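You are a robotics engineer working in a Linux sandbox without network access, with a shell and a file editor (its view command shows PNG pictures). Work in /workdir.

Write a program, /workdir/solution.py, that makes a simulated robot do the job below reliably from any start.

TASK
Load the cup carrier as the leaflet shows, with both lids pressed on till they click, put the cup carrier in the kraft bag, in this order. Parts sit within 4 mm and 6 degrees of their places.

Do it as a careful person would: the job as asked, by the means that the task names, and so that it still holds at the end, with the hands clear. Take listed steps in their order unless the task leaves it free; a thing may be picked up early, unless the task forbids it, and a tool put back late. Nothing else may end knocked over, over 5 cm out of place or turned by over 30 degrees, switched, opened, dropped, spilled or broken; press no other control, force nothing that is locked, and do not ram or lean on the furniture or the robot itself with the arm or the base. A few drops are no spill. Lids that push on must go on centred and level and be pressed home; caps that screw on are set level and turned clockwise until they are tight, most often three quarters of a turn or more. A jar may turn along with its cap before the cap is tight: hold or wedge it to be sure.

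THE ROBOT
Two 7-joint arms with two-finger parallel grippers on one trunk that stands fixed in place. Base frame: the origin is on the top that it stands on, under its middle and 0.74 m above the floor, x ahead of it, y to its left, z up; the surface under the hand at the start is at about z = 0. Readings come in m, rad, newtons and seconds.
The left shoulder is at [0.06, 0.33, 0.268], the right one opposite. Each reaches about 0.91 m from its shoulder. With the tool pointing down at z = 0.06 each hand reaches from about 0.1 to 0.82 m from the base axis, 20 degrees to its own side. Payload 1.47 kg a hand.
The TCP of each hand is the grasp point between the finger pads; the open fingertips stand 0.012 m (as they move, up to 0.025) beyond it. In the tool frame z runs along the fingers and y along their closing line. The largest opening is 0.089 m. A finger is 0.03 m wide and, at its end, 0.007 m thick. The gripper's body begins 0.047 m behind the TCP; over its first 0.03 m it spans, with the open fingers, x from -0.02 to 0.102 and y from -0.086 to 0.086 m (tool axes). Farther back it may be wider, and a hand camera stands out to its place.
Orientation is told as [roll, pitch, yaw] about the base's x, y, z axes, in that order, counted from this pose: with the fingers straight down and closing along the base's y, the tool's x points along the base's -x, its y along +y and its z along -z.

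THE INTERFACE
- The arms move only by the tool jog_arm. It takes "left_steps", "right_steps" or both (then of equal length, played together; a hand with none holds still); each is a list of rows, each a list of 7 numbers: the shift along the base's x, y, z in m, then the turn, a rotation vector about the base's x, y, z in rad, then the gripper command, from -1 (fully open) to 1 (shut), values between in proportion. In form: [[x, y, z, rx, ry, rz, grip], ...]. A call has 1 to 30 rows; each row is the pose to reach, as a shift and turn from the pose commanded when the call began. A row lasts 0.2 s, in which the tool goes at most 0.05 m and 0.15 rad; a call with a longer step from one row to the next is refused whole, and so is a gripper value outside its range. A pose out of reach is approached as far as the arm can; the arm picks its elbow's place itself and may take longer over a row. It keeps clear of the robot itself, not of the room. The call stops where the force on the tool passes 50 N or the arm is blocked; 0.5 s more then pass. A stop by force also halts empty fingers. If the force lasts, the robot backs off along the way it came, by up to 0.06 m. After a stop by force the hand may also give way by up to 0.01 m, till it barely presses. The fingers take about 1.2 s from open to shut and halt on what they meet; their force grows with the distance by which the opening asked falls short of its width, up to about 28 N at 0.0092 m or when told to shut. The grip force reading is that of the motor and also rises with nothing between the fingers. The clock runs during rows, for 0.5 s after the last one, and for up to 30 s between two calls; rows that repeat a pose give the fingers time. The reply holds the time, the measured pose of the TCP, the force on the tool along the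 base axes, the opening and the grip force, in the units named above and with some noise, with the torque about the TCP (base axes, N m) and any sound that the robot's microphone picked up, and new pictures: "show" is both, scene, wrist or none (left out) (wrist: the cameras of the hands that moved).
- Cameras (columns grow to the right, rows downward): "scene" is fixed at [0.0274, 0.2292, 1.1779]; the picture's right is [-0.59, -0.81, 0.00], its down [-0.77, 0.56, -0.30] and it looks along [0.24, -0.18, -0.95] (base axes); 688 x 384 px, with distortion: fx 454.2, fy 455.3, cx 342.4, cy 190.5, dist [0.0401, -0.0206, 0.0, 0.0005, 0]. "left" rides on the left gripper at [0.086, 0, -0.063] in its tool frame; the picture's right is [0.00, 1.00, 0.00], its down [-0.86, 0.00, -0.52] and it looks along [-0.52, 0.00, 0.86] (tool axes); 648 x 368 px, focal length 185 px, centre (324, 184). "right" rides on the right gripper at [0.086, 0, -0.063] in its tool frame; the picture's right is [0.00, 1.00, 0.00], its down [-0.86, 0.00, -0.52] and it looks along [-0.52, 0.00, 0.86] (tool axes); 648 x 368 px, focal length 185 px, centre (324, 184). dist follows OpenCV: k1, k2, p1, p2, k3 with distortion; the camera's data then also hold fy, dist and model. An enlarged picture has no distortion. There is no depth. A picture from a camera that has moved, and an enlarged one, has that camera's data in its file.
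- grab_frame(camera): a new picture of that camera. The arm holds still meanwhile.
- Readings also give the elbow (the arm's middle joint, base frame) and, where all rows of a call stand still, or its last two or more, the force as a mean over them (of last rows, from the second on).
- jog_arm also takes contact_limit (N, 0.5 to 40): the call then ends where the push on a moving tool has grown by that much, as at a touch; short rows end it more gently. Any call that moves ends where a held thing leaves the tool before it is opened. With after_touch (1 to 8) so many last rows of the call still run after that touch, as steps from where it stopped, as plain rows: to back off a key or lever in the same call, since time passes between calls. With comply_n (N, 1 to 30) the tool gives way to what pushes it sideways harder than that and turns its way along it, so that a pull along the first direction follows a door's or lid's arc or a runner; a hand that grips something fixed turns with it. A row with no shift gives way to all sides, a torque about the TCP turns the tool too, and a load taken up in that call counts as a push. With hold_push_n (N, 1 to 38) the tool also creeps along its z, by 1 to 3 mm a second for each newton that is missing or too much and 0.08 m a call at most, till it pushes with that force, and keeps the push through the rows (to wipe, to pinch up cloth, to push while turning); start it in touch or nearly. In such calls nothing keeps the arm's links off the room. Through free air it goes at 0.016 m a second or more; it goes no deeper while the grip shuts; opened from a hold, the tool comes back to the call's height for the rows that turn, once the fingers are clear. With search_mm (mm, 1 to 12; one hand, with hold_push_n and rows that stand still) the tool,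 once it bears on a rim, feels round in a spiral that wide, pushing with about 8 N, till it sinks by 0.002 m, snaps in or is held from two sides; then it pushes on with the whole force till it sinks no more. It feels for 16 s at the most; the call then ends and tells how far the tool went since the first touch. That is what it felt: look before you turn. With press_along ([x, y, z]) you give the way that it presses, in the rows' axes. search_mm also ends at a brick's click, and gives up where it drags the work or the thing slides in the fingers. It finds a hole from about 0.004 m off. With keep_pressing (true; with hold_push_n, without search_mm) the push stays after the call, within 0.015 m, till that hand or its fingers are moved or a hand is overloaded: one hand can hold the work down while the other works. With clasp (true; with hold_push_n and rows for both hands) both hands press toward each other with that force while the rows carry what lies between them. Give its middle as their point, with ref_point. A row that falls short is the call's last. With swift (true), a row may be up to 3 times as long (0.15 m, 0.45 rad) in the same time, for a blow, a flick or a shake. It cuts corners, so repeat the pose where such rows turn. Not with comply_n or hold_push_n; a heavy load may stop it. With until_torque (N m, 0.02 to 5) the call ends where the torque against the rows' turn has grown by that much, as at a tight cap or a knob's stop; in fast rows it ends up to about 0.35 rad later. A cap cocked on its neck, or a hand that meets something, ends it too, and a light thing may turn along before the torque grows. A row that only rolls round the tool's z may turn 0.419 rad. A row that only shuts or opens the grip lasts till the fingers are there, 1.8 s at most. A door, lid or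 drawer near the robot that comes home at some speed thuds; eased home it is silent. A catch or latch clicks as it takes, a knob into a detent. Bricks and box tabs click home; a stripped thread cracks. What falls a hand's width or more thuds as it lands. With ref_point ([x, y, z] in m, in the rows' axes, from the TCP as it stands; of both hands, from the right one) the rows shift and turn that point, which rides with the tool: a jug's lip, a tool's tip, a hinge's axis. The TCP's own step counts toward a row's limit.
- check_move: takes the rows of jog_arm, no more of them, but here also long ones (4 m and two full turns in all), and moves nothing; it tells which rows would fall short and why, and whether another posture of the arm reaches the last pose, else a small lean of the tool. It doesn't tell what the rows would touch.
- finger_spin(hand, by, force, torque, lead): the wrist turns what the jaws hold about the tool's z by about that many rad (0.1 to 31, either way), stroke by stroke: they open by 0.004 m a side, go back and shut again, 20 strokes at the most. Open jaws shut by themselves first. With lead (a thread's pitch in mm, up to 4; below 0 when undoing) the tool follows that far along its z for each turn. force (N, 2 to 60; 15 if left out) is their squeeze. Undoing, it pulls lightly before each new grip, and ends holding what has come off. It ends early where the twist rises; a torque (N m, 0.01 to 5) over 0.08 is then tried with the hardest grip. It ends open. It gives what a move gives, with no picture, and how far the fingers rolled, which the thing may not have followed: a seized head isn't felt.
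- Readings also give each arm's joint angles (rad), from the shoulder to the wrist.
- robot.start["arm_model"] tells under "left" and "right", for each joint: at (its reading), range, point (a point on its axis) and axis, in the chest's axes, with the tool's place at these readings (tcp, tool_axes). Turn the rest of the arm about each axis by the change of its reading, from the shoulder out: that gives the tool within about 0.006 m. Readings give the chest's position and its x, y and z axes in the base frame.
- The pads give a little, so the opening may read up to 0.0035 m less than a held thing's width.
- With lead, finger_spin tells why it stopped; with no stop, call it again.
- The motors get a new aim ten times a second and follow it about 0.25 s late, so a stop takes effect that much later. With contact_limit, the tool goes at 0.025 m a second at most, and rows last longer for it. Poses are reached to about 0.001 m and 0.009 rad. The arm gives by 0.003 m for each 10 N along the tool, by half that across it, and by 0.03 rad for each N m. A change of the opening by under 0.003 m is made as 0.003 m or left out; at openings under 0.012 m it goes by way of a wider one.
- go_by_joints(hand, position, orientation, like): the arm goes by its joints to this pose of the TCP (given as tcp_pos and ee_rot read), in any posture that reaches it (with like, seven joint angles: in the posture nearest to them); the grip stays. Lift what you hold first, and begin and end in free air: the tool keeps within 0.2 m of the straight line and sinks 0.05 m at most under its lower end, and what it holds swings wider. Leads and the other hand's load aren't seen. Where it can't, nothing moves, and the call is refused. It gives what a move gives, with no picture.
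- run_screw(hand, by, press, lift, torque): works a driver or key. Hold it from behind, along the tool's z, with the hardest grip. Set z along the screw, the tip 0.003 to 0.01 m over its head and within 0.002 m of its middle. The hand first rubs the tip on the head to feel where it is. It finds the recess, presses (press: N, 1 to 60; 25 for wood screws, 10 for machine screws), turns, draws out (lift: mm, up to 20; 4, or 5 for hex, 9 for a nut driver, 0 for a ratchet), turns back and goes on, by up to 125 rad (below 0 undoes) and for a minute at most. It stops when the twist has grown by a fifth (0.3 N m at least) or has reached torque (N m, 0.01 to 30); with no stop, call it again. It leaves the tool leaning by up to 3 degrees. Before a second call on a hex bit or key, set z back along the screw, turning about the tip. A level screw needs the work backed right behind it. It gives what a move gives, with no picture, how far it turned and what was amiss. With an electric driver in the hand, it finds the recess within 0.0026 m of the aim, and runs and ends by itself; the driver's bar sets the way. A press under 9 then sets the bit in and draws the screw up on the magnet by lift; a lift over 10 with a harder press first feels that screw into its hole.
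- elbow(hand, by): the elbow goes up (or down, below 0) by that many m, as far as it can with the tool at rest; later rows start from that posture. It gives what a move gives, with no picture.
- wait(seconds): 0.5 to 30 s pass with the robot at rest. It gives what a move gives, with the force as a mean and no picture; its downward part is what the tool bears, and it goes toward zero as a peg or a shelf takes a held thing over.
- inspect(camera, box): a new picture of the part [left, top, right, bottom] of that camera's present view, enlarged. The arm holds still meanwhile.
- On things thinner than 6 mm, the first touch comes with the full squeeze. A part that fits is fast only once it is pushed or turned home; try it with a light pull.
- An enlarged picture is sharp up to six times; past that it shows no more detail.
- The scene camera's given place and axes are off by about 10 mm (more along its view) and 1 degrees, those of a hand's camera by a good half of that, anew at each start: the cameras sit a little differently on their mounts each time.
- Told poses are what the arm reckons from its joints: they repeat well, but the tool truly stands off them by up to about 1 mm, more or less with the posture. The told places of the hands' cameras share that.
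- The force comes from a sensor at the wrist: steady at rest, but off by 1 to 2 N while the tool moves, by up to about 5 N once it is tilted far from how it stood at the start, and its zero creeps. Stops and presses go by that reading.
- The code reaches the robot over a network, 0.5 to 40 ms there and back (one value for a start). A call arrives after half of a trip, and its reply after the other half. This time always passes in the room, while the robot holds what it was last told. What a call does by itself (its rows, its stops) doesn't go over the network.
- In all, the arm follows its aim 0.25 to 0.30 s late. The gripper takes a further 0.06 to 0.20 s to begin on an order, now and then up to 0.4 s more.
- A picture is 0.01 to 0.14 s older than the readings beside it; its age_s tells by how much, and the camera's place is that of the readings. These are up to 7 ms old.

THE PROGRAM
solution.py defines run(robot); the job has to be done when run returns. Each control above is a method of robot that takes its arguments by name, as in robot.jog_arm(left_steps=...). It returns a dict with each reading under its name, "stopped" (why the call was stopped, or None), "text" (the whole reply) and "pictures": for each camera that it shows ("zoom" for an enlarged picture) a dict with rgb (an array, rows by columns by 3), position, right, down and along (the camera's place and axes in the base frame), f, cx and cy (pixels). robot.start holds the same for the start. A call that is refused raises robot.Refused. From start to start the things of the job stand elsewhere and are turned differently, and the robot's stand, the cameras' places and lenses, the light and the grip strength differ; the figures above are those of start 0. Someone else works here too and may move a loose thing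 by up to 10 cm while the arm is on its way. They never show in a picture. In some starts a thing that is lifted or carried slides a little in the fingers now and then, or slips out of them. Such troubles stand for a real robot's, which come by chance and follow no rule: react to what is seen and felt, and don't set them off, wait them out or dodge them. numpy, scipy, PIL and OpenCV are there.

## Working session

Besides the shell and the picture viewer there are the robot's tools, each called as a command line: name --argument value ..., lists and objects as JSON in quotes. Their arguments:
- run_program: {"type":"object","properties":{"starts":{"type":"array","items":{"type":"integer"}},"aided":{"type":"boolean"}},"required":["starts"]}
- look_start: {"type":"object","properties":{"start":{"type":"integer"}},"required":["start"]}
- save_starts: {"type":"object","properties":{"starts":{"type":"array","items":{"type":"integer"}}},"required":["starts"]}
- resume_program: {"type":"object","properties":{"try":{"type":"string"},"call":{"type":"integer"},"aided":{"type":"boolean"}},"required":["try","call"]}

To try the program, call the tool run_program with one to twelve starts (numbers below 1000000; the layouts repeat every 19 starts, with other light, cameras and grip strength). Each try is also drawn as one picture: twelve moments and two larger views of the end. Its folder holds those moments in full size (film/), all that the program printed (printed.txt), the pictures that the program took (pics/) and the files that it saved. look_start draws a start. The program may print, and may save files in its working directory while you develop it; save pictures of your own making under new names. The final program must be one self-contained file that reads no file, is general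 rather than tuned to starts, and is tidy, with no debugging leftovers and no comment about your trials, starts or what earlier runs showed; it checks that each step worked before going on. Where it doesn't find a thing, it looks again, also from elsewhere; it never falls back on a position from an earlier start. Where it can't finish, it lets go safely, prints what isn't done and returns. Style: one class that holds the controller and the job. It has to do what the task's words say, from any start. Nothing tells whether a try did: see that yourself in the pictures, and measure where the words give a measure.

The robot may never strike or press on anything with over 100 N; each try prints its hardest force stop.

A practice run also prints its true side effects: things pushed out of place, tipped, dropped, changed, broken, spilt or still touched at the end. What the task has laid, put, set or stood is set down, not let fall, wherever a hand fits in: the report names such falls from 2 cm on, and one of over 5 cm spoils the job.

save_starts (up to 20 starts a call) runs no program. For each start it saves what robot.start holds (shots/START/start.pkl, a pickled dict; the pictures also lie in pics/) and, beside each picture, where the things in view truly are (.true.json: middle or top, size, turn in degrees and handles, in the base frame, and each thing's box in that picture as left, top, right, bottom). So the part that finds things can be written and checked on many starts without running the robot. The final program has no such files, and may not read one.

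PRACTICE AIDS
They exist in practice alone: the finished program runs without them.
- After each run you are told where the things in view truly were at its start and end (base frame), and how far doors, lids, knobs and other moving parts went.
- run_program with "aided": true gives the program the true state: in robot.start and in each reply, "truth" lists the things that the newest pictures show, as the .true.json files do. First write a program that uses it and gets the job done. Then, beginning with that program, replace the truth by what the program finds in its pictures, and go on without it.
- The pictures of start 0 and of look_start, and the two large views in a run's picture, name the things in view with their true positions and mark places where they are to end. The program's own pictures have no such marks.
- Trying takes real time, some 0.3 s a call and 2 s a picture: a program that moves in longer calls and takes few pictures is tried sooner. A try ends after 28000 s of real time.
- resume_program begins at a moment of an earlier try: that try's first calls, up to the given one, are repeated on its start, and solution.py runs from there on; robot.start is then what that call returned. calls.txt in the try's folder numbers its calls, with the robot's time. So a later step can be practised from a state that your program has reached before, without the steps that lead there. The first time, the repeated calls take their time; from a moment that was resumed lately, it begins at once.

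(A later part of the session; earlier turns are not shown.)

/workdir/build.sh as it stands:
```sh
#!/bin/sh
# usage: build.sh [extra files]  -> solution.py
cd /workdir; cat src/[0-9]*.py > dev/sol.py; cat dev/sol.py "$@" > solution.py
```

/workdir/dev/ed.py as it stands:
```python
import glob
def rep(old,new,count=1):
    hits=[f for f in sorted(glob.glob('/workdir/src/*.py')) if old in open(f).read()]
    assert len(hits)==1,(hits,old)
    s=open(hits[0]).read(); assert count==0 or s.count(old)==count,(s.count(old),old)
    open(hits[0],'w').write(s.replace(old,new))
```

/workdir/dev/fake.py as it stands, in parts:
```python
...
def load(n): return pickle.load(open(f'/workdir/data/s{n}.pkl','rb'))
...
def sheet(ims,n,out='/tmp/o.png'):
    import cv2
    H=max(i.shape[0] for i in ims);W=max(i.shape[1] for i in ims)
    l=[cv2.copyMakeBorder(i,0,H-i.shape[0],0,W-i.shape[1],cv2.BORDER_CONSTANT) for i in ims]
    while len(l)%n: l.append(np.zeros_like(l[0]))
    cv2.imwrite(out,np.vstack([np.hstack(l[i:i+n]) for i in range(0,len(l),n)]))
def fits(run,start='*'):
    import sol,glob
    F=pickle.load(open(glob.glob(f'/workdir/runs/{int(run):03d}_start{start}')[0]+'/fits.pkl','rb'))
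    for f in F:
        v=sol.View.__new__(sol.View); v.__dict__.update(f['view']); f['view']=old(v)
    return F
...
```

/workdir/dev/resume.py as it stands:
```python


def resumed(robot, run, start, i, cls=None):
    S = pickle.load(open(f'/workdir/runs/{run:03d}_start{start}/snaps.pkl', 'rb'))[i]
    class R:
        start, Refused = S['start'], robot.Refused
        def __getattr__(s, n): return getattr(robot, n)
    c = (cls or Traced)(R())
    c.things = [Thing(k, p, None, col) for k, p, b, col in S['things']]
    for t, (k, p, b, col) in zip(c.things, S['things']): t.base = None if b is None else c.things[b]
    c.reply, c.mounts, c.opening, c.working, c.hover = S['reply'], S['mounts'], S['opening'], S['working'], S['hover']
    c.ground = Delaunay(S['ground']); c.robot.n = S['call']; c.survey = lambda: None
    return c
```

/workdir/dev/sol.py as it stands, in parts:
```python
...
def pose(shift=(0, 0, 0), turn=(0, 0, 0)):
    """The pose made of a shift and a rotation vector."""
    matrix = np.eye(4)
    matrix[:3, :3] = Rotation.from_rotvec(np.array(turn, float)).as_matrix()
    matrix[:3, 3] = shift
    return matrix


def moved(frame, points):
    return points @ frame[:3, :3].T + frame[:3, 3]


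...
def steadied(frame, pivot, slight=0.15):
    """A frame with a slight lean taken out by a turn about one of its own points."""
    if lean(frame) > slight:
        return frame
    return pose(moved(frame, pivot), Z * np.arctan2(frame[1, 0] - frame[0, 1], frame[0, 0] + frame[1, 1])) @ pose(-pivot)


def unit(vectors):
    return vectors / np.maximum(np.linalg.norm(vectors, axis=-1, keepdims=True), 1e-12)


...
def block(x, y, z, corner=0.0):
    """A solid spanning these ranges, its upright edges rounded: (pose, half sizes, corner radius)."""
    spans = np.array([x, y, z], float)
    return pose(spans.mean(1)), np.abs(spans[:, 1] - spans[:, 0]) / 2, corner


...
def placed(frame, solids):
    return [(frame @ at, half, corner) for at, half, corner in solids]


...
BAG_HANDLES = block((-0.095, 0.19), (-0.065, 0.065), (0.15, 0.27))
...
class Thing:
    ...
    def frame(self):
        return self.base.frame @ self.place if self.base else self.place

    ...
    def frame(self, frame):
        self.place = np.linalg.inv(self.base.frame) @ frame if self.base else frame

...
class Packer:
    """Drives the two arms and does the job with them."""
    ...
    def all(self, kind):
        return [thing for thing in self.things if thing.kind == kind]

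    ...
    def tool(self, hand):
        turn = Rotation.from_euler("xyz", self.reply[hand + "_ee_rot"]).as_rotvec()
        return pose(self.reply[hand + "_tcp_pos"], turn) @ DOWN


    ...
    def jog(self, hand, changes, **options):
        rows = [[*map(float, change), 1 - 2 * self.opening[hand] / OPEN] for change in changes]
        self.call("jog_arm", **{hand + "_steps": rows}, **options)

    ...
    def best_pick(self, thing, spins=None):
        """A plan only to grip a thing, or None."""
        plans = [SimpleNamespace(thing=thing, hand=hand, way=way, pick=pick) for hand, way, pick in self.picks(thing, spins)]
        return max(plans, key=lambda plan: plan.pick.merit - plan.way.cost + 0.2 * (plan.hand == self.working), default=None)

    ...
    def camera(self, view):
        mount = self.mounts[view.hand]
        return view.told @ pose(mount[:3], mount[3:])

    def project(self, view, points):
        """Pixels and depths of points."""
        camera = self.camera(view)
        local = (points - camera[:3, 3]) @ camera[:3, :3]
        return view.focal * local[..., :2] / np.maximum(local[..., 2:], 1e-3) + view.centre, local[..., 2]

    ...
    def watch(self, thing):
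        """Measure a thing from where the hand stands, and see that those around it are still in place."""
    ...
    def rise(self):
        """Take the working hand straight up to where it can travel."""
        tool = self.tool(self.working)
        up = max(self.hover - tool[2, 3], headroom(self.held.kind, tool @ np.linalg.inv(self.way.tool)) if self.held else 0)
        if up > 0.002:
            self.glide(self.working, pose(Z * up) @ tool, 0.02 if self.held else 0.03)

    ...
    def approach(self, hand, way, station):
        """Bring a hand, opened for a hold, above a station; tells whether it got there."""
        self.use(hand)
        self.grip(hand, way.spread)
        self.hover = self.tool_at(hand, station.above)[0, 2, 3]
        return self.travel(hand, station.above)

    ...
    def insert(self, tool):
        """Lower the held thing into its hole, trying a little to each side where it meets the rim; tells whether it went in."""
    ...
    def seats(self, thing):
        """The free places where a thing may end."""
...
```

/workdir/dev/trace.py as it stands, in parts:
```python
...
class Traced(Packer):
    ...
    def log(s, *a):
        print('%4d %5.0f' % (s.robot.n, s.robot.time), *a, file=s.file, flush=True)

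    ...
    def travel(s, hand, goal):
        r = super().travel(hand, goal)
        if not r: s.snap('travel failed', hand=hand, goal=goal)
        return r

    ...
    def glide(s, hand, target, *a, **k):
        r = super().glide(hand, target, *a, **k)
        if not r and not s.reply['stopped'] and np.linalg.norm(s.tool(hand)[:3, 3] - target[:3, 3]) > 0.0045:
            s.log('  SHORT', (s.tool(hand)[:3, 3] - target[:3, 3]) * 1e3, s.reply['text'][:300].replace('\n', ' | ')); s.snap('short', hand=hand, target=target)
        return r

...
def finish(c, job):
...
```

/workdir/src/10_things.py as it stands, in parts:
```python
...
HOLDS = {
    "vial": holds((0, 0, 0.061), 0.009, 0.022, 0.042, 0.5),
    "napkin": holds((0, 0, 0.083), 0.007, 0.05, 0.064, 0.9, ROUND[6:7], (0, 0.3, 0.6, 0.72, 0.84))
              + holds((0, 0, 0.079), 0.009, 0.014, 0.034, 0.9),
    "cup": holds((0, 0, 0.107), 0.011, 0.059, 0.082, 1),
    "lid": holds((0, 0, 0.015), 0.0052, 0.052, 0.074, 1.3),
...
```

```bash
cd /workdir && cat runs/067_start153/trace.txt | cut -c1-200; cat /tmp/t37.py
```

```text
 391     0   snap#0 straighten
 396   582    fit#0 multi straw q 0.69 err [0.6 0.2 0.7] tilt 5.9/6
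 396   582 STRAIGHTEN False 5 calls
 396   582   snap#1 straighten
 401   588    fit#1 multi straw q 0.88 err [ 1.6 -0.4  1.1] tilt 5.5/6
 407   599 STRAIGHTEN False 11 calls
 407   599   snap#2 straighten
 412   603    fit#2 multi straw q 0.83 err [ 1.8 -0.6  1.1] tilt 0.6/0
 412   603 STRAIGHTEN True 5 calls
 412   603   snap#3 straighten
 417   608    fit#3 multi straw q 0.77 err [ 0.8 -1.   1.1] tilt 5.2/5
 423   618 STRAIGHTEN False 11 calls
 423   618   snap#4 straighten
 428   622    fit#4 multi straw q 0.80 err [ 1.4 -0.1  1.2] tilt 0.3/0
 428   622 STRAIGHTEN True 5 calls
 439   639    fit#6 zoom carrier q 0.51 n 87 d [-0.6 -0.5 -0.2] [-0.   0.  -1.3] err [ 1.4 -1.3  0.3] tilt 0.0/0
 440   639   snap#5 straighten
 445   644    fit#7 multi straw q 0.90 err [ 1.8 -0.2  1.1] tilt 0.6/0
 445   644 STRAIGHTEN True 5 calls
 445   644   snap#6 straighten
 450   651    fit#8 multi straw q 0.77 err [ 0.4 -0.2  1. ] tilt 5.5/5
 450   651 STRAIGHTEN False 5 calls
 450   651   snap#7 straighten
 455   656    fit#9 multi straw q 0.74 err [ 0.6 -0.1  0.8] tilt 5.4/5
 461   666 STRAIGHTEN False 11 calls
 461   666   snap#8 straighten
 466   670    fit#10 multi straw q 0.84 err [ 1.2 -0.1  0.9] tilt 4.0/5
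 466   670 STRAIGHTEN False 5 calls
 466   670   snap#9 straighten
 471   674    fit#11 multi straw q 0.78 err [ 0.5 -0.7  0.8] tilt 4.6/5
 477   685 STRAIGHTEN False 11 calls
 477   685   snap#10 straighten
 482   689    fit#12 multi straw q 0.77 err [ 0.7 -0.8  0.9] tilt 4.8/5
 488   699 STRAIGHTEN False 11 calls
 488   699   snap#11 straighten
 493   703    fit#13 multi straw q 0.81 err [ 1.  -0.4  1. ] tilt 0.3/0
 493   703 STRAIGHTEN True 5 calls
 501   720   SHORT [ -1.5   3.8 -11.2] time: 720.1 | left_tcp_pos: [-0.2695, 0.4476, 0.4998] | left_ee_rot: [0.002, 0.0, 0.985] | left_contact_force: [0.7, 0.0, 0.0] | left_ft_torque: [0.0, 0.1, -0.01
 501   720   snap#12 short
 504   721    fit#15 zoom carrier q 0.30 n 91 d [0.5 1.  2.8] [-0.   0.   0.1] err [2.9 5.6 3.3] tilt 0.0/0
Traceback (most recent call last):
  File "solution.py", line 1871, in finish
    try: job()
         ~~~^^
  File "solution.py", line 1703, in work
    self.pack()
    ~~~~~~~~~^^
  File "solution.py", line 1698, in pack
    if not self.straighten_straws():
           ~~~~~~~~~~~~~~~~~~~~~~^^
  File "solution.py", line 1914, in straighten_straws
    s.watch(car); s.show('tipped')
    ~~~~~~~^^^^^
  File "solution.py", line 1327, in watch
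    raise Missing(thing)
<run_path>.Missing: <<run_path>.Thing object at 0x7f037c262490>
import sys; sys.path.insert(0,'dev')
from fake import *
from sol import *
F=fits(66,153)
for i,f in enumerate(F):
    if f['kind']=='straw' and f['view'].focal>190:
        T=[x for x in f['truth'] if 'wrapped' in x['name']]; C=[x for x in f['truth'] if x['name']=='cup carrier'][0]
        tr=min(T,key=lambda x:np.linalg.norm(x['centre']-moved(f['after'],Z*0.075)))
        car=pose((*C['centre'][:2],0),Z*np.radians(C['yaw'])); hole=min((moved(car,np.array(p)) for p in SEATS['straw']),key=lambda p:np.linalg.norm(p[:2]-tr['centre'][:2]))
        tool=f['view'].tool
        if tr['tilt']>2: print(i,f['call'],'true off',((tr['centre']-hole)[:2]*1e3).round(1),tr['tilt'],'est',np.degrees(f['after'][:2,2]).round(1),'closing',tool[:2,1].round(2),'lean %.0f'%np.degrees(lean(tool@DOWN)),'tool-hole',((tool[:2,3]-hole[:2])*1e3).round(1))
```

```bash
cd /workdir && sed -i 's/fits(66,153)/fits(int(sys.argv[1]),int(sys.argv[2]))/' /tmp/t37.py && python /tmp/t37.py 67 153; sed -n 495,505p runs/067_start153/calls.txt | cut -c1-250; tail -15 runs/067_start153/calls.txt | cut -c1-250; python - <<'E'
import sys; sys.path.insert(0,'/workdir/dev')
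from fake import *
F=fits(67,153)
print([x for x in F[10]['truth'] if 'wrapped' in x['name']])
E
```

```text
0 396 true off [ 2.6 -5.4] 6 est [ 1.9 -5.6] closing [-1. -0.] lean 17 tool-hole [ 1.4 -0.8]
1 401 true off [ 2.6 -5.4] 6 est [ 1.3 -5.4] closing [ 0. -1.] lean 8 tool-hole [1.3 0. ]
3 417 true off [3.4 4.6] 5 est [2.1 4.7] closing [ 0. -1.] lean 9 tool-hole [ 4.5 -0.5]
8 450 true off [1.4 5.6] 5 est [0.  5.5] closing [-0.72 -0.7 ] lean 17 tool-hole [1.1 0.6]
9 455 true off [1.4 5.6] 5 est [0.  5.4] closing [-0.02 -1.  ] lean 9 tool-hole [0.9 0.7]
10 466 true off [5.4 3.6] 5 est [2.9 2.7] closing [-0.02 -1.  ] lean 8 tool-hole [ 1.  -0.4]
11 471 true off [5.4 3.6] 5 est [3.5 3. ] closing [-0.72 -0.7 ] lean 17 tool-hole [1.2 0.4]
12 482 true off [5.4 3.6] 5 est [3.5 3.2] closing [-0.72 -0.7 ] lean 17 tool-hole [1.  0.2]
495 704.8 s jog_arm
496 708.5 s jog_arm
497 710.9 s jog_arm
498 712.4 s jog_arm
499 716.0 s jog_arm
500 718.3 s jog_arm
501 720.1 s jog_arm
502 721.1 s wait
503 721.1 s grab_frame
504 721.1 s inspect
490 701.8 s go_by_joints
491 702.8 s wait
492 702.8 s grab_frame
493 702.8 s inspect
494 703.0 s grab_frame
495 704.8 s jog_arm
496 708.5 s jog_arm
497 710.9 s jog_arm
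498 712.4 s jog_arm
499 716.0 s jog_arm
500 718.3 s jog_arm
501 720.1 s jog_arm
502 721.1 s wait
503 721.1 s grab_frame
504 721.1 s inspect
[{'name': 'paper-wrapped straw', 'centre': [0.302, -0.587, 0.087], 'size': [0.01, 0.01, 0.15], 'yaw': -17.0, 'tilt': 5, 'foot_top_z': [0.012, 0.163]}, {'name': 'paper-wrapped straw', 'centre': [0.299, -0.429, 0.087], 'size': [0.01, 0.01, 0.15], 'yaw': -109.0, 'tilt': 0, 'foot_top_z': [0.012, 0.162]}]
```

```bash
cd /workdir && cat > /tmp/x9.py <<'E'


class Watch(Traced):
    probe = None
    def show(s, tag):
        T = s.robot.grab_frame(camera=s.working)['truth']
        print(tag, [((np.array(t['centre'][:2]) * 1e3).round().astype(int).tolist(), t.get('yaw')) for t in T if t['name'] in ('cup carrier',)], [t['tilt'] for t in T if 'paper' in t['name']], end=' | ')
    def peek(s, tag):
        T = s.robot.grab_frame(camera=s.working)['truth']; tool = s.tool(s.working)
        t = min((t for t in T if 'paper' in t['name']), key=lambda t: np.linalg.norm(t['centre'] - s.probe[:3, 3]))
        y = unit(tool[:2, 1]); x = np.array([y[1], -y[0]]); d = (t['centre'] - s.probe[:3, 3])[:2] * 1e3
        s.log('     ', tag, 'along %.1f across %.1f tilt %d yaw %d' % (d @ y, d @ x, t['tilt'], t['yaw']), 'tool along %.1f w %.1f' % ((tool[:2, 3] - s.probe[:2, 3]) @ y * 1e3, s.reply[s.working + '_grip_width'] * 1e3))
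    def grip(s, hand, opening):
        low = s.probe is not None and s.tool(hand)[2, 3] < 0.17
        if low: s.peek('before')
        r = super().grip(hand, opening)
        if low: s.peek('after ')
        return r
    def straighten(s, straw):
        s.probe = min(s.seats(straw), key=lambda seat: np.linalg.norm(seat.place[:3, 3] - straw.place[:3, 3])).frame
        n = s.robot.n; r = super().straighten(straw); s.n += 'T' if r else 'p' if s.robot.n - n > 7 else 'l' if s.robot.n - n > 2 else 'x'; s.probe = None; return r
    def straighten_straws(s):
        rng = np.random.default_rng(1)
        for k in range(10):
            s.n = ''
            ok = super().straighten_straws(); s.show((ok, s.n)); print()
            car = s.all('carrier')[0]; s.failures = []
            plan = s.best_pick(car); way, hand = plan.way, plan.hand
            a = rng.uniform(0, 2 * np.pi); v = np.array([np.cos(a), np.sin(a), 0, 0, 0, 0])
            s.approach(hand, way, plan.pick); s.watch(car); tool = steadied(car.frame, way.point) @ way.tool
            s.glide(hand, pose(Z * 0.04) @ tool, 0.02); s.glide(hand, tool, 0.02); s.grip(hand, 0)
            s.jog(hand, [np.r_[0, 0, 0.012 * min(abs(q) * 3, 1), 0.1 * q * v[:3]] for q in (0.2, 0.4, 0.7, 1, 1, 1, 1, 0.8, 0.6, 0.4, 0.3, 0.2, 0.1, 0.05, 0)], ref_point=(car.frame[:3, 3] - tool[:3, 3]).tolist()); s.grip(hand, way.spread); s.rise()
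            s.watch(car); s.show('tipped')
        return True
    def park(s, hand): return True


def run(robot):
    run_, start, i = map(int, open('/tmp/which').read().split())
    c = resumed(robot, run_, start, i, Watch); finish(c, c.work)
E
./build.sh dev/trace.py dev/resume.py /tmp/x9.py
```

```text
(no output)
```

resume_program --try "061_start153" --call 391 --aided true

```text
start 153: the program ran to its end; ended at 623 s after 42 calls; force stops 0; side effects: none; picture: runs/068_start153/film.png
truly, at the start (base frame, m): cup carrier middle [0.315, -0.249, 0.089], turned -103.0 degrees; black tea cup middle [0.352, -0.047, 0.058], turned 69.0 degrees; syrup vial middle [0.094, 0.166, 0.035], turned -49.0 degrees; green tea cup middle [0.244, 0.286, 0.058], turned -59.0 degrees; syrup vial middle [0.365, 0.191, 0.035], turned -105.0 degrees; paper-wrapped straw middle [0.423, 0.115, 0.08], turned -84.0 degrees; paper-wrapped straw middle [0.373, 0.109, 0.08], turned -84.0 degrees; napkin bundle middle [0.298, 0.101, 0.05], turned -174.0 degrees; sip lid middle [0.075, -0.171, 0.01], turned 110.0 degrees; sip lid middle [0.24, -0.079, 0.01], turned 123.0 degrees; kraft bag middle [0.259, -0.51, 0.075]
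truly, at the end (base frame, m): cup carrier middle [0.261, -0.51, 0.089], turned -91.0 degrees; black tea cup middle [0.245, -0.457, 0.07], turned 21.0 degrees; syrup vial middle [0.297, -0.559, 0.047], turned -32.0 degrees; green tea cup middle [0.243, -0.561, 0.07], turned 174.0 degrees; syrup vial middle [0.299, -0.461, 0.047], turned -106.0 degrees; paper-wrapped straw middle [0.296, -0.591, 0.087], turned -19.0 degrees; paper-wrapped straw middle [0.3, -0.429, 0.087], turned -111.0 degrees; napkin bundle middle [0.3, -0.51, 0.057], turned 88.0 degrees; sip lid middle [0.245, -0.457, 0.132], turned -13.0 degrees; sip lid middle [0.243, -0.561, 0.132], turned 60.0 degrees; kraft bag middle [0.261, -0.511, 0.075]
(True, 'lpTpT') [([261, -510], -91.0)] [0, 0] | 
Traceback (most recent call last):
  File "solution.py", line 1698, in pack
    if not self.straighten_straws():
           ~~~~~~~~~~~~~~~~~~~~~~^^
  File "solution.py", line 1922, in straighten_straws
    plan = s.best_pick(car); way, hand = plan.way, plan.hand
                                         ^^^^^^^^
AttributeError: 'NoneType' object has no attribute 'way'
```

```bash
cd /workdir && grep -v "snap#\|STRAIGHTEN\|fit#" runs/068_start153/trace.txt | cut -c1-160 | head -120
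```

```text
 420   612       before along -4.7 across 1.3 tilt 5 yaw -19 tool along 0.3 w 43.9
 422   614       after  along 1.3 across 4.4 tilt 0 yaw -19 tool along 0.3 w 13.9
 424   615       before along 1.3 across 5.4 tilt 0 yaw -19 tool along 2.5 w 13.9
 426   617       after  along 1.3 across 4.4 tilt 0 yaw -19 tool along 2.5 w 43.9
Traceback (most recent call last):
  File "solution.py", line 1871, in finish
    try: job()
         ~~~^^
  File "solution.py", line 1703, in work
    self.pack()
    ~~~~~~~~~^^
  File "solution.py", line 1698, in pack
    if not self.straighten_straws():
           ~~~~~~~~~~~~~~~~~~~~~~^^
  File "solution.py", line 1922, in straighten_straws
    plan = s.best_pick(car); way, hand = plan.way, plan.hand
                                         ^^^^^^^^
AttributeError: 'NoneType' object has no attribute 'way'
```

```bash
cd /workdir && python - <<'E'
s=open('/tmp/x9.py').read()
s=s.replace("[2, 3] < 0.17","[2, 3] < 0.2")
s=s.replace("plan = s.best_pick(car); way, hand = plan.way, plan.hand","plan = s.plan(car, s.seats(car), [('right', w, SimpleNamespace(merit=1, margin=1)) for w in HOLDS['carrier']]); way, hand = plan.way, 'right'")
s=s.replace("s.approach(hand, way, plan.pick); s.watch(car); tool = steadied(car.frame, way.point) @ way.tool","tool = steadied(car.frame, way.point) @ way.tool; s.grip(hand, way.spread); s.glide(hand, pose(Z * 0.06) @ s.tool(hand), 0.02); s.travel(hand, plan.place.above); s.glide(hand, pose(Z * 0.18) @ tool, 0.02)")
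open('/tmp/x9.py','w').write(s)
E
./build.sh dev/trace.py dev/resume.py /tmp/x9.py
```

```text
(no output)
```

resume_program --try "061_start153" --call 391 --aided true

```text
start 153: the program ran to its end; ended at 809 s after 223 calls; force stops 0; side effects: order bag was pushed out of place; picture: runs/069_start153/film.png
truly, at the start (base frame, m): cup carrier middle [0.315, -0.249, 0.089], turned -103.0 degrees; black tea cup middle [0.352, -0.047, 0.058], turned 69.0 degrees; syrup vial middle [0.094, 0.166, 0.035], turned -49.0 degrees; green tea cup middle [0.244, 0.286, 0.058], turned -59.0 degrees; syrup vial middle [0.365, 0.191, 0.035], turned -105.0 degrees; paper-wrapped straw middle [0.423, 0.115, 0.08], turned -84.0 degrees; paper-wrapped straw middle [0.373, 0.109, 0.08], turned -84.0 degrees; napkin bundle middle [0.298, 0.101, 0.05], turned -174.0 degrees; sip lid middle [0.075, -0.171, 0.01], turned 110.0 degrees; sip lid middle [0.24, -0.079, 0.01], turned 123.0 degrees; kraft bag middle [0.259, -0.51, 0.075]
truly, at the end (base frame, m): cup carrier middle [0.353, -0.529, 0.055], turned -96.0 degrees; black tea cup middle [0.351, -0.487, 0.036], turned -90.0 degrees; syrup vial middle [0.371, -0.627, 0.012], turned -141.0 degrees; green tea cup middle [0.358, -0.575, 0.036], turned -89.0 degrees; syrup vial middle [0.367, -0.46, 0.012], turned 91.0 degrees; paper-wrapped straw middle [0.333, -0.604, 0.082], turned 83.0 degrees; paper-wrapped straw middle [0.337, -0.46, 0.077], turned 73.0 degrees; napkin bundle middle [0.317, -0.561, 0.071], turned 86.0 degrees; sip lid middle [0.289, -0.492, 0.032], turned -86.0 degrees; sip lid middle [0.299, -0.557, 0.032], turned 74.0 degrees; kraft bag middle [0.405, -0.542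, 0.103]
(True, 'lpTpT') [([261, -510], -91.0)] [0, 0] | 
tipped [([262, -510], -90.0)] [5, 0] | (True, 'TpT') [([262, -510], -90.0)] [0, 0] | 
tipped [([264, -510], -90.0)] [0, 5] | (False, 'ppllllllllllllllll') [([326, -580], -173.0)] [94, 100] | 
Traceback (most recent call last):
  File "solution.py", line 1927, in straighten_straws
    s.watch(car); s.show('tipped')
    ~~~~~~~^^^^^
  File "solution.py", line 1321, in watch
    raise Missing(*missing)
<run_path>.Missing: <<run_path>.Thing object at 0x7f32aafc2210>
```

```bash
cd /workdir && grep -v "snap#\|STRAIGHTEN\|fit#" runs/069_start153/trace.txt | cut -c1-160 | head -120
```

```text
 404   592       before along 5.3 across -2.4 tilt 6 yaw -111 tool along 0.4 w 43.9
 406   594       after  along -0.7 across 0.6 tilt 0 yaw -111 tool along 0.4 w 13.9
 408   596       before along -1.7 across 0.6 tilt 1 yaw -110 tool along -3.8 w 13.9
 410   597       after  along -0.7 across -0.4 tilt 0 yaw -110 tool along -4.2 w 43.9
 424   614       before along -3.7 across 1.4 tilt 5 yaw -19 tool along 0.4 w 43.9
 426   615       after  along 1.3 across 5.4 tilt 1 yaw -19 tool along 0.4 w 13.9
 428   617       before along 1.3 across 4.4 tilt 0 yaw -19 tool along 3.8 w 13.9
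 430   618       after  along 1.3 across 4.4 tilt 0 yaw -19 tool along 3.8 w 43.9
 464   658       before along -4.9 across 2.1 tilt 5 yaw -18 tool along -0.2 w 43.9
 466   660       after  along 0.8 across -0.8 tilt 0 yaw -18 tool along -0.1 w 13.9
 468   661       before along 1.5 across 1.4 tilt 1 yaw -16 tool along 3.8 w 13.9
 470   663       after  along 1.5 across -0.1 tilt 0 yaw -16 tool along 3.8 w 43.9
 499   698       before along 3.9 across -0.3 tilt 5 yaw -111 tool along -0.4 w 43.9
 501   699       after  along -1.3 across 2.7 tilt 1 yaw -111 tool along -0.4 w 13.9
 503   701       before along -1.8 across 1.9 tilt 0 yaw -111 tool along -4.2 w 13.9
 505   702       after  along -1.8 across 1.9 tilt 0 yaw -111 tool along -4.0 w 43.9
 514   713       before along -58.6 across -10.0 tilt 97 yaw 95 tool along -0.2 w 43.9
 516   715       after  along -58.6 across -10.0 tilt 97 yaw 95 tool along -0.3 w 13.9
 518   716       before along -58.5 across -10.6 tilt 97 yaw 95 tool along -2.9 w 13.9
 520   718       after  along -58.5 across -10.6 tilt 97 yaw 95 tool along -2.9 w 43.9
Traceback (most recent call last):
  File "solution.py", line 1871, in finish
    try: job()
         ~~~^^
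  File "solution.py", line 1703, in work
    self.pack()
    ~~~~~~~~~^^
  File "solution.py", line 1698, in pack
    if not self.straighten_straws():
           ~~~~~~~~~~~~~~~~~~~~~~^^
  File "solution.py", line 1927, in straighten_straws
    s.watch(car); s.show('tipped')
    ~~~~~~~^^^^^
  File "solution.py", line 1321, in watch
    raise Missing(*missing)
<run_path>.Missing: <<run_path>.Thing object at 0x7f32aafc2210>
```

```bash
cd /workdir && sed -n '/^ 49[0-9]/,/^ 520/p' runs/069_start153/trace.txt | cut -c1-200; sed -n 490,520p runs/069_start153/calls.txt; ls runs/069_start153/pics | tr '\n' ' '; cat dev/pics.py
```

```text
 490   688    fit#11 zoom carrier q 0.52 n 87 d [ 1.3 -0.5 -0.6] [-0.   0.  -0.2] err [ 1.3 -1.4 -0.1] tilt 0.0/0
 491   688   snap#8 straighten
 496   693    fit#12 multi straw q 0.67 err [ 1.6 -0.6  0.7] tilt 4.7/5
 499   698       before along 3.9 across -0.3 tilt 5 yaw -111 tool along -0.4 w 43.9
 501   699       after  along -1.3 across 2.7 tilt 1 yaw -111 tool along -0.4 w 13.9
 503   701       before along -1.8 across 1.9 tilt 0 yaw -111 tool along -4.2 w 13.9
 505   702       after  along -1.8 across 1.9 tilt 0 yaw -111 tool along -4.0 w 43.9
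 506   704 STRAIGHTEN False 15 calls
 506   704   snap#9 straighten
 511   709    fit#13 multi straw q 0.58 err [  7.6 -43.6 -17.3] tilt 3.2/108
 514   713       before along -58.6 across -10.0 tilt 97 yaw 95 tool along -0.2 w 43.9
 516   715       after  along -58.6 across -10.0 tilt 97 yaw 95 tool along -0.3 w 13.9
 518   716       before along -58.5 across -10.6 tilt 97 yaw 95 tool along -2.9 w 13.9
 520   718       after  along -58.5 across -10.6 tilt 97 yaw 95 tool along -2.9 w 43.9
490 687.8 s inspect
491 687.9 s grab_frame
492 690.7 s jog_arm
493 692.3 s go_by_joints
494 693.3 s wait
495 693.3 s grab_frame
496 693.4 s inspect
497 695.5 s jog_arm
498 697.7 s jog_arm
499 697.7 s grab_frame
500 699.3 s jog_arm
501 699.3 s grab_frame
502 700.6 s jog_arm
503 700.7 s grab_frame
504 702.2 s jog_arm
505 702.2 s grab_frame
506 704.0 s jog_arm
507 706.1 s jog_arm
508 707.6 s go_by_joints
509 708.6 s wait
510 708.6 s grab_frame
511 708.7 s inspect
512 710.8 s jog_arm
513 713.2 s jog_arm
514 713.2 s grab_frame
515 714.8 s jog_arm
516 714.8 s grab_frame
517 716.1 s jog_arm
518 716.1 s grab_frame
519 717.5 s jog_arm
520 717.5 s grab_frame
435_zoom.json 435_zoom.png 439_right.json 439_right.png 440_zoom.json 440_zoom.png 444_right.json 444_right.png 445_zoom.json 445_zoom.png 448_right.json 448_right.png 450_right.json 450_right.png 452_right.json 452_right.png 454_right.json 454_right.png 459_right.json 459_right.png 460_zoom.json 460_zoom.png 465_right.json 465_right.png 466_zoom.json 466_zoom.png 469_right.json 469_right.png 471_right.json 471_right.png 473_right.json 473_right.png 475_right.json 475_right.png 480_right.json 480_right.png 481_zoom.json 481_zoom.png 482_right.json 482_right.png 495_right.json 495_right.png 496_zoom.json 496_zoom.png 497_right.json 497_right.png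 501_right.json 501_right.png 502_zoom.json 502_zoom.png 506_right.json 506_right.png 507_zoom.json 507_zoom.png 510_right.json 510_right.png 512_right.json 512_right.png 514_right.json 514_right.png 516_right.json 516_right.png 521_right.json 521_right.png 522_zoom.json 522_zoom.png 523_right.json 523_right.png 536_right.json 536_right.png 537_zoom.json 537_zoom.png 538_right.json 538_right.png 542_right.json 542_right.png 543_zoom.json 543_zoom.png 546_right.json 546_right.png 548_right.json 548_right.png 550_right.json 550_right.png 552_right.json 552_right.png 557_right.json 557_right.png 558_zoom.json 558_zoom.png 562_right.json 562_right.png 564_right.json 564_right.png 566_right.json 566_right.png 568_right.json 568_right.png 573_right.json 573_right.png 574_zoom.json 574_zoom.png 578_right.json 578_right.png 579_zoom.json 579_zoom.png 583_right.json 583_right.png 584_zoom.json 584_zoom.png 588_right.json 588_right.png 589_zoom.json 589_zoom.png 593_right.json 593_right.png 594_zoom.json 594_zoom.png 598_right.json 598_right.png 599_zoom.json 599_zoom.png 604_right.json 604_right.png 605_zoom.json 605_zoom.png 609_right.json 609_right.png 610_zoom.json 610_zoom.png 614_right.json 614_right.png 615_zoom.json 615_zoom.png 619_right.json 619_right.png 620_zoom.json 620_zoom.png 624_right.json 624_right.png 625_zoom.json 625_zoom.png 629_right.json 629_right.png 630_zoom.json 630_zoom.png 634_right.json 634_right.png 635_zoom.json 635_zoom.png 639_right.json 639_right.png 640_zoom.json 640_zoom.png 644_right.json 644_right.png 645_zoom.json 645_zoom.png 650_right.json 650_right.png 651_zoom.json 651_zoom.png 652_right.json 652_right.png 664_right.json 664_right.png import sys,glob,cv2; sys.path.insert(0,'dev')
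from fake import sheet
run,start=sys.argv[1].split(':'); d=f'/workdir/runs/{int(run):03d}_start{start}/'; ims=[]
for a in sys.argv[2:]:
    f=sorted(glob.glob(d+('film/'+a[1:]+'*' if a[0]=='f' else 'pics/%03d_*.png'%int(a))))[0]; im=cv2.imread(f); im=(255*(im/255.)**0.7).astype('uint8')
    k=min(1,648/im.shape[1],480/im.shape[0]); im=cv2.resize(im,None,fx=k,fy=k,interpolation=cv2.INTER_AREA); cv2.putText(im,f.split('/')[-1],(4,14),0,0.5,(0,255,255),1); ims.append(im)
sheet(ims,2 if len(ims)<5 else 3)
```

```bash
cd /workdir && python dev/pics.py 69:153 542 546 552 557 && python - <<'E'
import sys; sys.path.insert(0,'/workdir/dev')
import pickle, numpy as np
np.set_printoptions(precision=3,suppress=True)
S=pickle.load(open('/workdir/runs/069_start153/snaps.pkl','rb'))
for i in (8,9,10):
    s=S[i]; r=s['reply']; print(s['tag'],s['call'],r['right_tcp_pos'],r['right_ee_rot'],r['right_contact_force'],r['right_grip_width'],s['hover']); print(r['text'][-300:])
E
```

```text
straighten 491 [0.2475, -0.5111, 0.3464] [-0.003, -0.3, -3.14] [-0.7, -0.1, -0.3] 0.0221 0.34663032295721674
ght_ft_torque: [-0.01, -0.08, 0.01]
right_grip_width: 0.0221
right_gripper_force: 0.0
right_joint angles: [-0.382, -0.539, -0.159, 2.168, -0.227, 1.772, -0.525]
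right_elbow: [-0.041, -0.2979, 0.5459]
chest position: [0.0, 0.0001, 0.268]
chest axes: [[1.0, 0.0, 0.0], [0.0, 1.0, 0.0], [0.0, 0.0, 1.0]]
straighten 506 [0.3042, -0.4275, 0.3481] [0.0, -0.45, 2.615] [-0.8, -0.1, -2.1] 0.0439 0.34903353575839513
ght_gripper_force: 0.1
right_joint angles: [-0.188, -0.346, -0.192, 2.014, 0.009, 1.913, 0.173]
right_elbow: [0.0082, -0.3301, 0.5609]
right joints allow a turn about the tool's z of: [2.967, -5.236]
chest position: [0.0, 0.0001, 0.268]
chest axes: [[1.0, 0.0, 0.0], [0.0, 1.0, 0.0], [0.0, 0.0, 1.0]]
straighten 521 [0.3006, -0.4285, 0.3444] [-0.007, -0.163, -3.137] [-0.9, 0.0, -4.7] 0.0439 0.3466303229572165
force: 0.0
right_joint angles: [-0.543, -0.613, 0.14, 2.224, 0.017, 1.676, -0.44]
right_elbow: [-0.044, -0.2591, 0.5381]
right joints allow a turn about the tool's z of: [5.236, -4.363]
chest position: [0.0, 0.0001, 0.268]
chest axes: [[1.0, 0.0, -0.0001], [0.0, 1.0, 0.0001], [0.0001, -0.0001, 1.0]]
```

View /tmp/o.png

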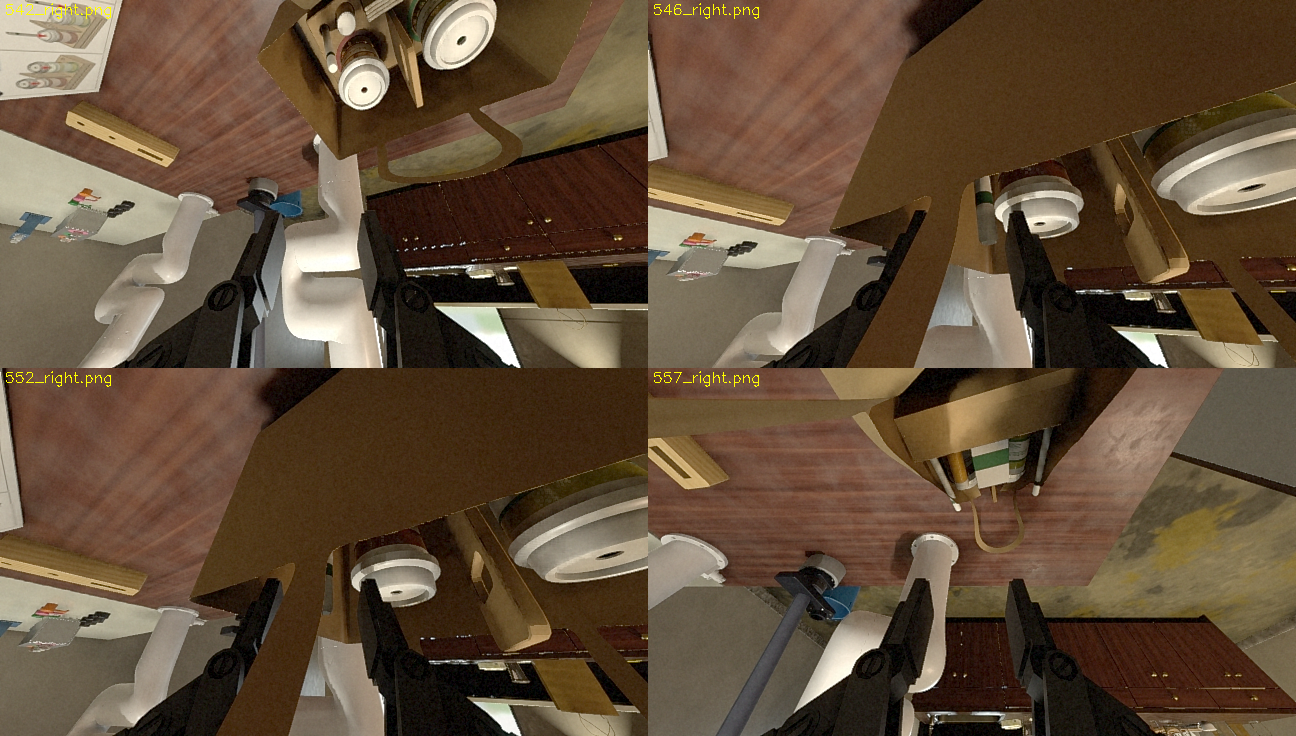

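```bash
cd /workdir && cat dev/fake.py | head -80; cat > /tmp/t38.py <<'E'
import sys; sys.path.insert(0,'dev')
from fake import *
from sol import *
run,start=map(int,sys.argv[1].split(':'))
F=fits(run,start); ims=[]
c=Packer.__new__(Packer)
for i,f in enumerate(F):
    v=f['view']
    if v.focal>190: continue
    c.mounts=f['mounts']; bag=[fr for k,fr,_ in f['state'] if k=='bag'][0]
    px,d=c.project(v,moved(bag,np.array([(0.15,0,0.22)])))
    print(i,f['kind'],px,d)
E
python /tmp/t38.py 61:153 | head -40
```

```text
import pickle,sys,json,numpy as np
sys.path.insert(0,'/workdir/dev')
np.set_printoptions(precision=3,suppress=True,linewidth=200)
class Fake:
    class Refused(Exception): pass
    def __init__(s,n): s.start=pickle.load(open(f'/workdir/shots/{n}/start.pkl','rb'))
def load(n): return pickle.load(open(f'/workdir/data/s{n}.pkl','rb'))
def truths(T):
    import sol
    K={'cup carrier':'carrier','black tea cup':'cup','green tea cup':'cup','syrup vial':'vial','paper-wrapped straw':'straw','napkin bundle':'napkin','sip lid':'lid','kraft bag':'bag','leaflet':'leaflet','straw stand':'stand'}
    out=[]
    for t in T:
        if t['name'] not in K: continue
        k=K[t['name']]
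        if k=='bag':
            c=np.array(t['corners']); d=c[2]-c[1]; f=sol.pose((*c.mean(0)[:2],0),sol.Z*np.arctan2(d[1],d[0]))
        else: f=sol.pose((*t['centre'][:2],t['foot_top_z'][0]),sol.Z*np.radians(t['yaw']))
        if not any(o.kind==k and np.linalg.norm(o.frame[:2,3]-f[:2,3])<0.02 for o in out):
            out.append(sol.Thing(k,f,colour={'black':'red','green':'green'}.get(t['name'][:5])))
    return out
def views(D,tags='ab'):
    import sol
    return [sol.View(e['hand'],e['pic'],e['tool'],sol.placed(e['tool'],sol.fingers(sol.OPEN)),sol.MAST) for e in D['log'] if e['tag'] in tags]
def overlay(c,view,things,box=None,scale=1,gam=0.7,reach=0.002):
    import sol,cv2
    im=(255*(view.rgb[:,:,::-1]/255.)**gam).astype(np.uint8); o=np.zeros(2)
    if box is not None: o=np.array(box[:2]); im=im[box[1]:box[3],box[0]:box[2]]
    im=cv2.resize(im,None,fx=scale,fy=scale,interpolation=cv2.INTER_CUBIC)
    for t in things:
        for v,e in c.sightings(t,[view]):
            e=sol.turned(t.frame,e); px,_=c.project(v,e['point']); m,con,ef=c.match(v,e,reach)
            for p,mm,cc,f in zip(px,m,con,ef):
                ok=cc>0.15 and abs(mm)<max(0.8,0.0008*np.linalg.norm(f))
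                cv2.circle(im,tuple(np.rint(((p-o+0.5)*scale-0.5)*16).astype(int)),20,(0,255,0) if ok else (255,0,255),-1,cv2.LINE_AA,4)
    return im
def sheet(ims,n,out='/tmp/o.png'):
    import cv2
    H=max(i.shape[0] for i in ims);W=max(i.shape[1] for i in ims)
    l=[cv2.copyMakeBorder(i,0,H-i.shape[0],0,W-i.shape[1],cv2.BORDER_CONSTANT) for i in ims]
    while len(l)%n: l.append(np.zeros_like(l[0]))
    cv2.imwrite(out,np.vstack([np.hstack(l[i:i+n]) for i in range(0,len(l),n)]))
def fits(run,start='*'):
    import sol,glob
    F=pickle.load(open(glob.glob(f'/workdir/runs/{int(run):03d}_start{start}')[0]+'/fits.pkl','rb'))
    for f in F:
        v=sol.View.__new__(sol.View); v.__dict__.update(f['view']); f['view']=old(v)
    return F
def restore(f,c=None,key='before'):
    import sol
    c=c or sol.Packer(Fake(0)); c.mounts=f['mounts']; c.things=[sol.Thing(k,fr) for k,fr,me in f['state'] if not me]
    t=sol.Thing(f['kind'],f[key]); c.things.append(t); return c,t

def snap(run,start,i):
    import sol
    from types import SimpleNamespace
    S=pickle.load(open(f'/workdir/runs/{int(run):03d}_start{start}/snaps.pkl','rb'))[i]
    r=Fake(0); r.start=S['start']; c=sol.Packer(r)
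    c.things=[sol.Thing(k,p,None,col) for k,p,b,col in S['things']]
    for t,(k,p,b,col) in zip(c.things,S['things']): t.base=None if b is None else c.things[b]
    c.reply,c.mounts,c.opening,c.working=S['reply'],S['mounts'],S['opening'],S['working']
    if S['held'] is not None: c.held=c.things[S['held']]; c.way=SimpleNamespace(**S['way'])
    if S['ground'] is not None: c.ground=sol.Delaunay(S['ground'])
    c.failures,c.hover=S['failures'],S['hover']
    if 'views' in S:
        V=[]
        for d in S['views']:
            v=sol.View.__new__(sol.View); v.__dict__.update(d); V.append(old(v))
        S['views']=V
    return c,S

def old(v):
    import sol
    if not hasattr(v,'jaws'): v.jaws=v.fingers; v.body=sol.MAST
    return v
0 stand [[629.146 289.369]] [0.377]
1 cup [[629.146 289.369]] [0.377]
2 cup [[629.146 289.369]] [0.377]
3 lid [[629.146 289.369]] [0.377]
4 vial [[629.146 289.369]] [0.377]
5 vial [[629.146 289.369]] [0.377]
7 stand [[733.837 401.358]] [0.28]
8 cup [[733.837 401.358]] [0.28]
9 cup [[733.837 401.358]] [0.28]
10 vial [[733.837 401.358]] [0.28]
12 bag [[639.856 220.55 ]] [0.174]
13 carrier [[639.856 220.55 ]] [0.174]
14 cup [[639.856 220.55 ]] [0.174]
15 lid [[639.856 220.55 ]] [0.174]
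16 lid [[639.856 220.55 ]] [0.174]
19 carrier [[639.265 219.6  ]] [0.175]
20 cup [[639.265 219.6  ]] [0.175]
21 lid [[639.265 219.6  ]] [0.175]
22 lid [[639.265 219.6  ]] [0.175]
24 stand [[640.097 384.965]] [0.352]
25 lid [[640.097 384.965]] [0.352]
26 vial [[640.097 384.965]] [0.352]
28 stand [[822.267 565.103]] [0.224]
29 lid [[822.267 565.103]] [0.224]
30 vial [[822.267 565.103]] [0.224]
32 carrier [[413.969 324.897]] [0.225]
33 lid [[413.969 324.897]] [0.225]
36 bag [[414.036 324.075]] [0.225]
37 carrier [[414.036 324.075]] [0.225]
38 lid [[414.036 324.075]] [0.225]
40 cup [[334.128 244.435]] [0.688]
41 lid [[334.128 244.435]] [0.688]
43 stand [[335.021 289.294]] [0.628]
44 cup [[335.021 289.294]] [0.628]
45 lid [[335.021 289.294]] [0.628]
47 bag [[2432.269 -458.891]] [0.02]
48 carrier [[2432.269 -458.891]] [0.02]
49 cup [[2432.269 -458.891]] [0.02]
50 lid [[2432.269 -458.891]] [0.02]
53 bag [[2638.107 -533.267]] [0.018]
```

```bash
cd /workdir && cat > /tmp/t38.py <<'E'
import sys,cv2; sys.path.insert(0,'dev')
from fake import *
from sol import *
ims=[]
c=Packer.__new__(Packer)
for rs,idx in (((61,153),(32,40)),((60,140),None),((56,124),None),((60,145),None)):
    try: F=fits(*rs)
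    except Exception as e: print(rs,e); continue
    seen=set(); out=[]
    for i,f in enumerate(F):
        v=f['view']
        if v.focal>190 or f['call'] in seen: continue
        seen.add(f['call'])
        c.mounts=f['mounts']; bag=[fr for k,fr,_ in f['state'] if k=='bag'][0]
        px,d=c.project(v,moved(bag,np.array([(0.15,0,0.22)])))
        eye=moved(np.linalg.inv(bag),c.camera(v)[:3,3])
        if 60<px[0,0]<590 and 30<px[0,1]<260 and 0.1<d[0]<0.4: out.append((abs(eye[1])/np.linalg.norm(eye-(0.15,0,0.22)),i,px[0],bag,eye))
    for _,i,p,bag,eye in sorted(out,key=lambda e:-e[0])[:2]:
        f=F[i]; v=f['view']; c.mounts=f['mounts']; k=3
        im=cv2.resize((255*(v.rgb[:,:,::-1]/255.)**0.7).astype(np.uint8),None,fx=k,fy=k,interpolation=cv2.INTER_CUBIC)
        for x in np.arange(0.08,0.21,0.02):
            for z in np.arange(0.16,0.29,0.02):
                q=(c.project(v,moved(bag,np.array([(x,0,z)])))[0][0]+0.5)*k
                big=abs(x-0.16)<1e-6 and abs(z-0.22)<1e-6
                cv2.circle(im,tuple(q.astype(int)),4 if big else 2,(0,0,255) if big else (0,255,255),-1)
        a=np.clip((p*k-[300,230]).astype(int),0,[648*k-600,368*k-460]); im=im[a[1]:a[1]+460,a[0]:a[0]+600].copy()
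        cv2.putText(im,'%s %d %s'%(rs,i,eye.round(2)),(4,14),0,0.5,(0,255,255),1); ims.append(im)
sheet(ims[:6],3)
E
python /tmp/t38.py
```

```text
(no output)
```

View /tmp/o.png

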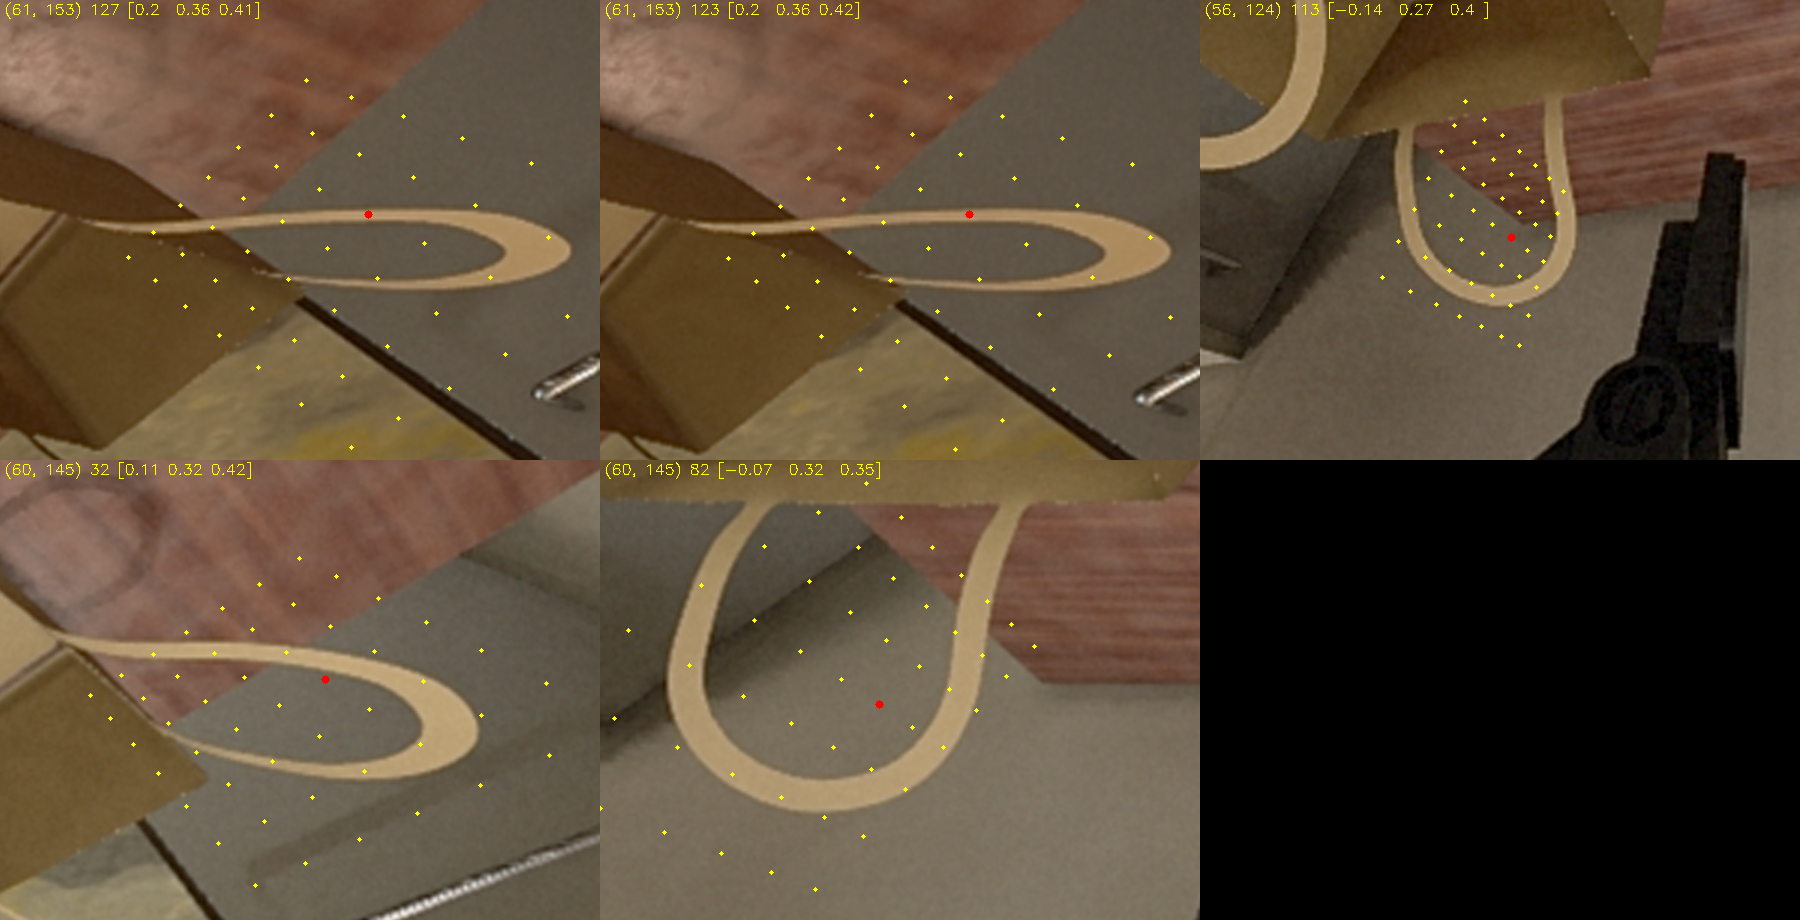

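```bash
cd /workdir && python - <<'E'
import sys; sys.path.insert(0,'dev')
from ed import rep
rep('''BAG_HANDLES = block((-0.095, 0.19), (-0.065, 0.065), (0.15, 0.27))
# The near handle leans over the opening, where a finger could hook it. Eased upright, it is stiff from above.
LEANING_HANDLE, UPRIGHT_HANDLE = (block((-0.095, tip), (-0.05, 0.05), (0.16, 0.29)) for tip in (0.005, -0.05))
''','''OVER_BAG = [block((-0.095, 0.19), (-0.065, 0.065), (0.15, 0.27))]
# The near handle leans over the opening and the far one outward: a hand that gets under either hooks it.
HANDLES = [block((-0.095, 0.005), (-0.05, 0.05), (0.16, 0.29)),
           *placed(pose((0.092, 0, 0.16), Y * 0.72), [block((-0.004, 0.08), (-0.056, 0.056), (0, 0.137))])]
# Eased upright by the carrier, the near handle is stiff from above.
PARTED_HANDLES = [block((-0.095, -0.05), (-0.05, 0.05), (0.16, 0.29)), block((0.16, 0.19), (-0.056, 0.056), (0.16, 0.27))]
''')
rep('''"bag": [BAG_HANDLES if not bagging else UPRIGHT_HANDLE if into_bag else LEANING_HANDLE]}''','''"bag": PARTED_HANDLES if into_bag else HANDLES if bagging else OVER_BAG}''')
rep('''        bagging = moving and (into_bag or any(map(moving.rests_on, self.all("bag"))))
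''','''        bagging = moving and any(map(moving.rests_on, self.all("bag")))
''')
E
grep -n "BAG_HANDLES\|LEANING_HANDLE\|UPRIGHT_HANDLE" -r src dev/*.py | grep -v sol.py; ./build.sh dev/trace.py dev/resume.py /tmp/x9.py
```

```text
(no output)
```

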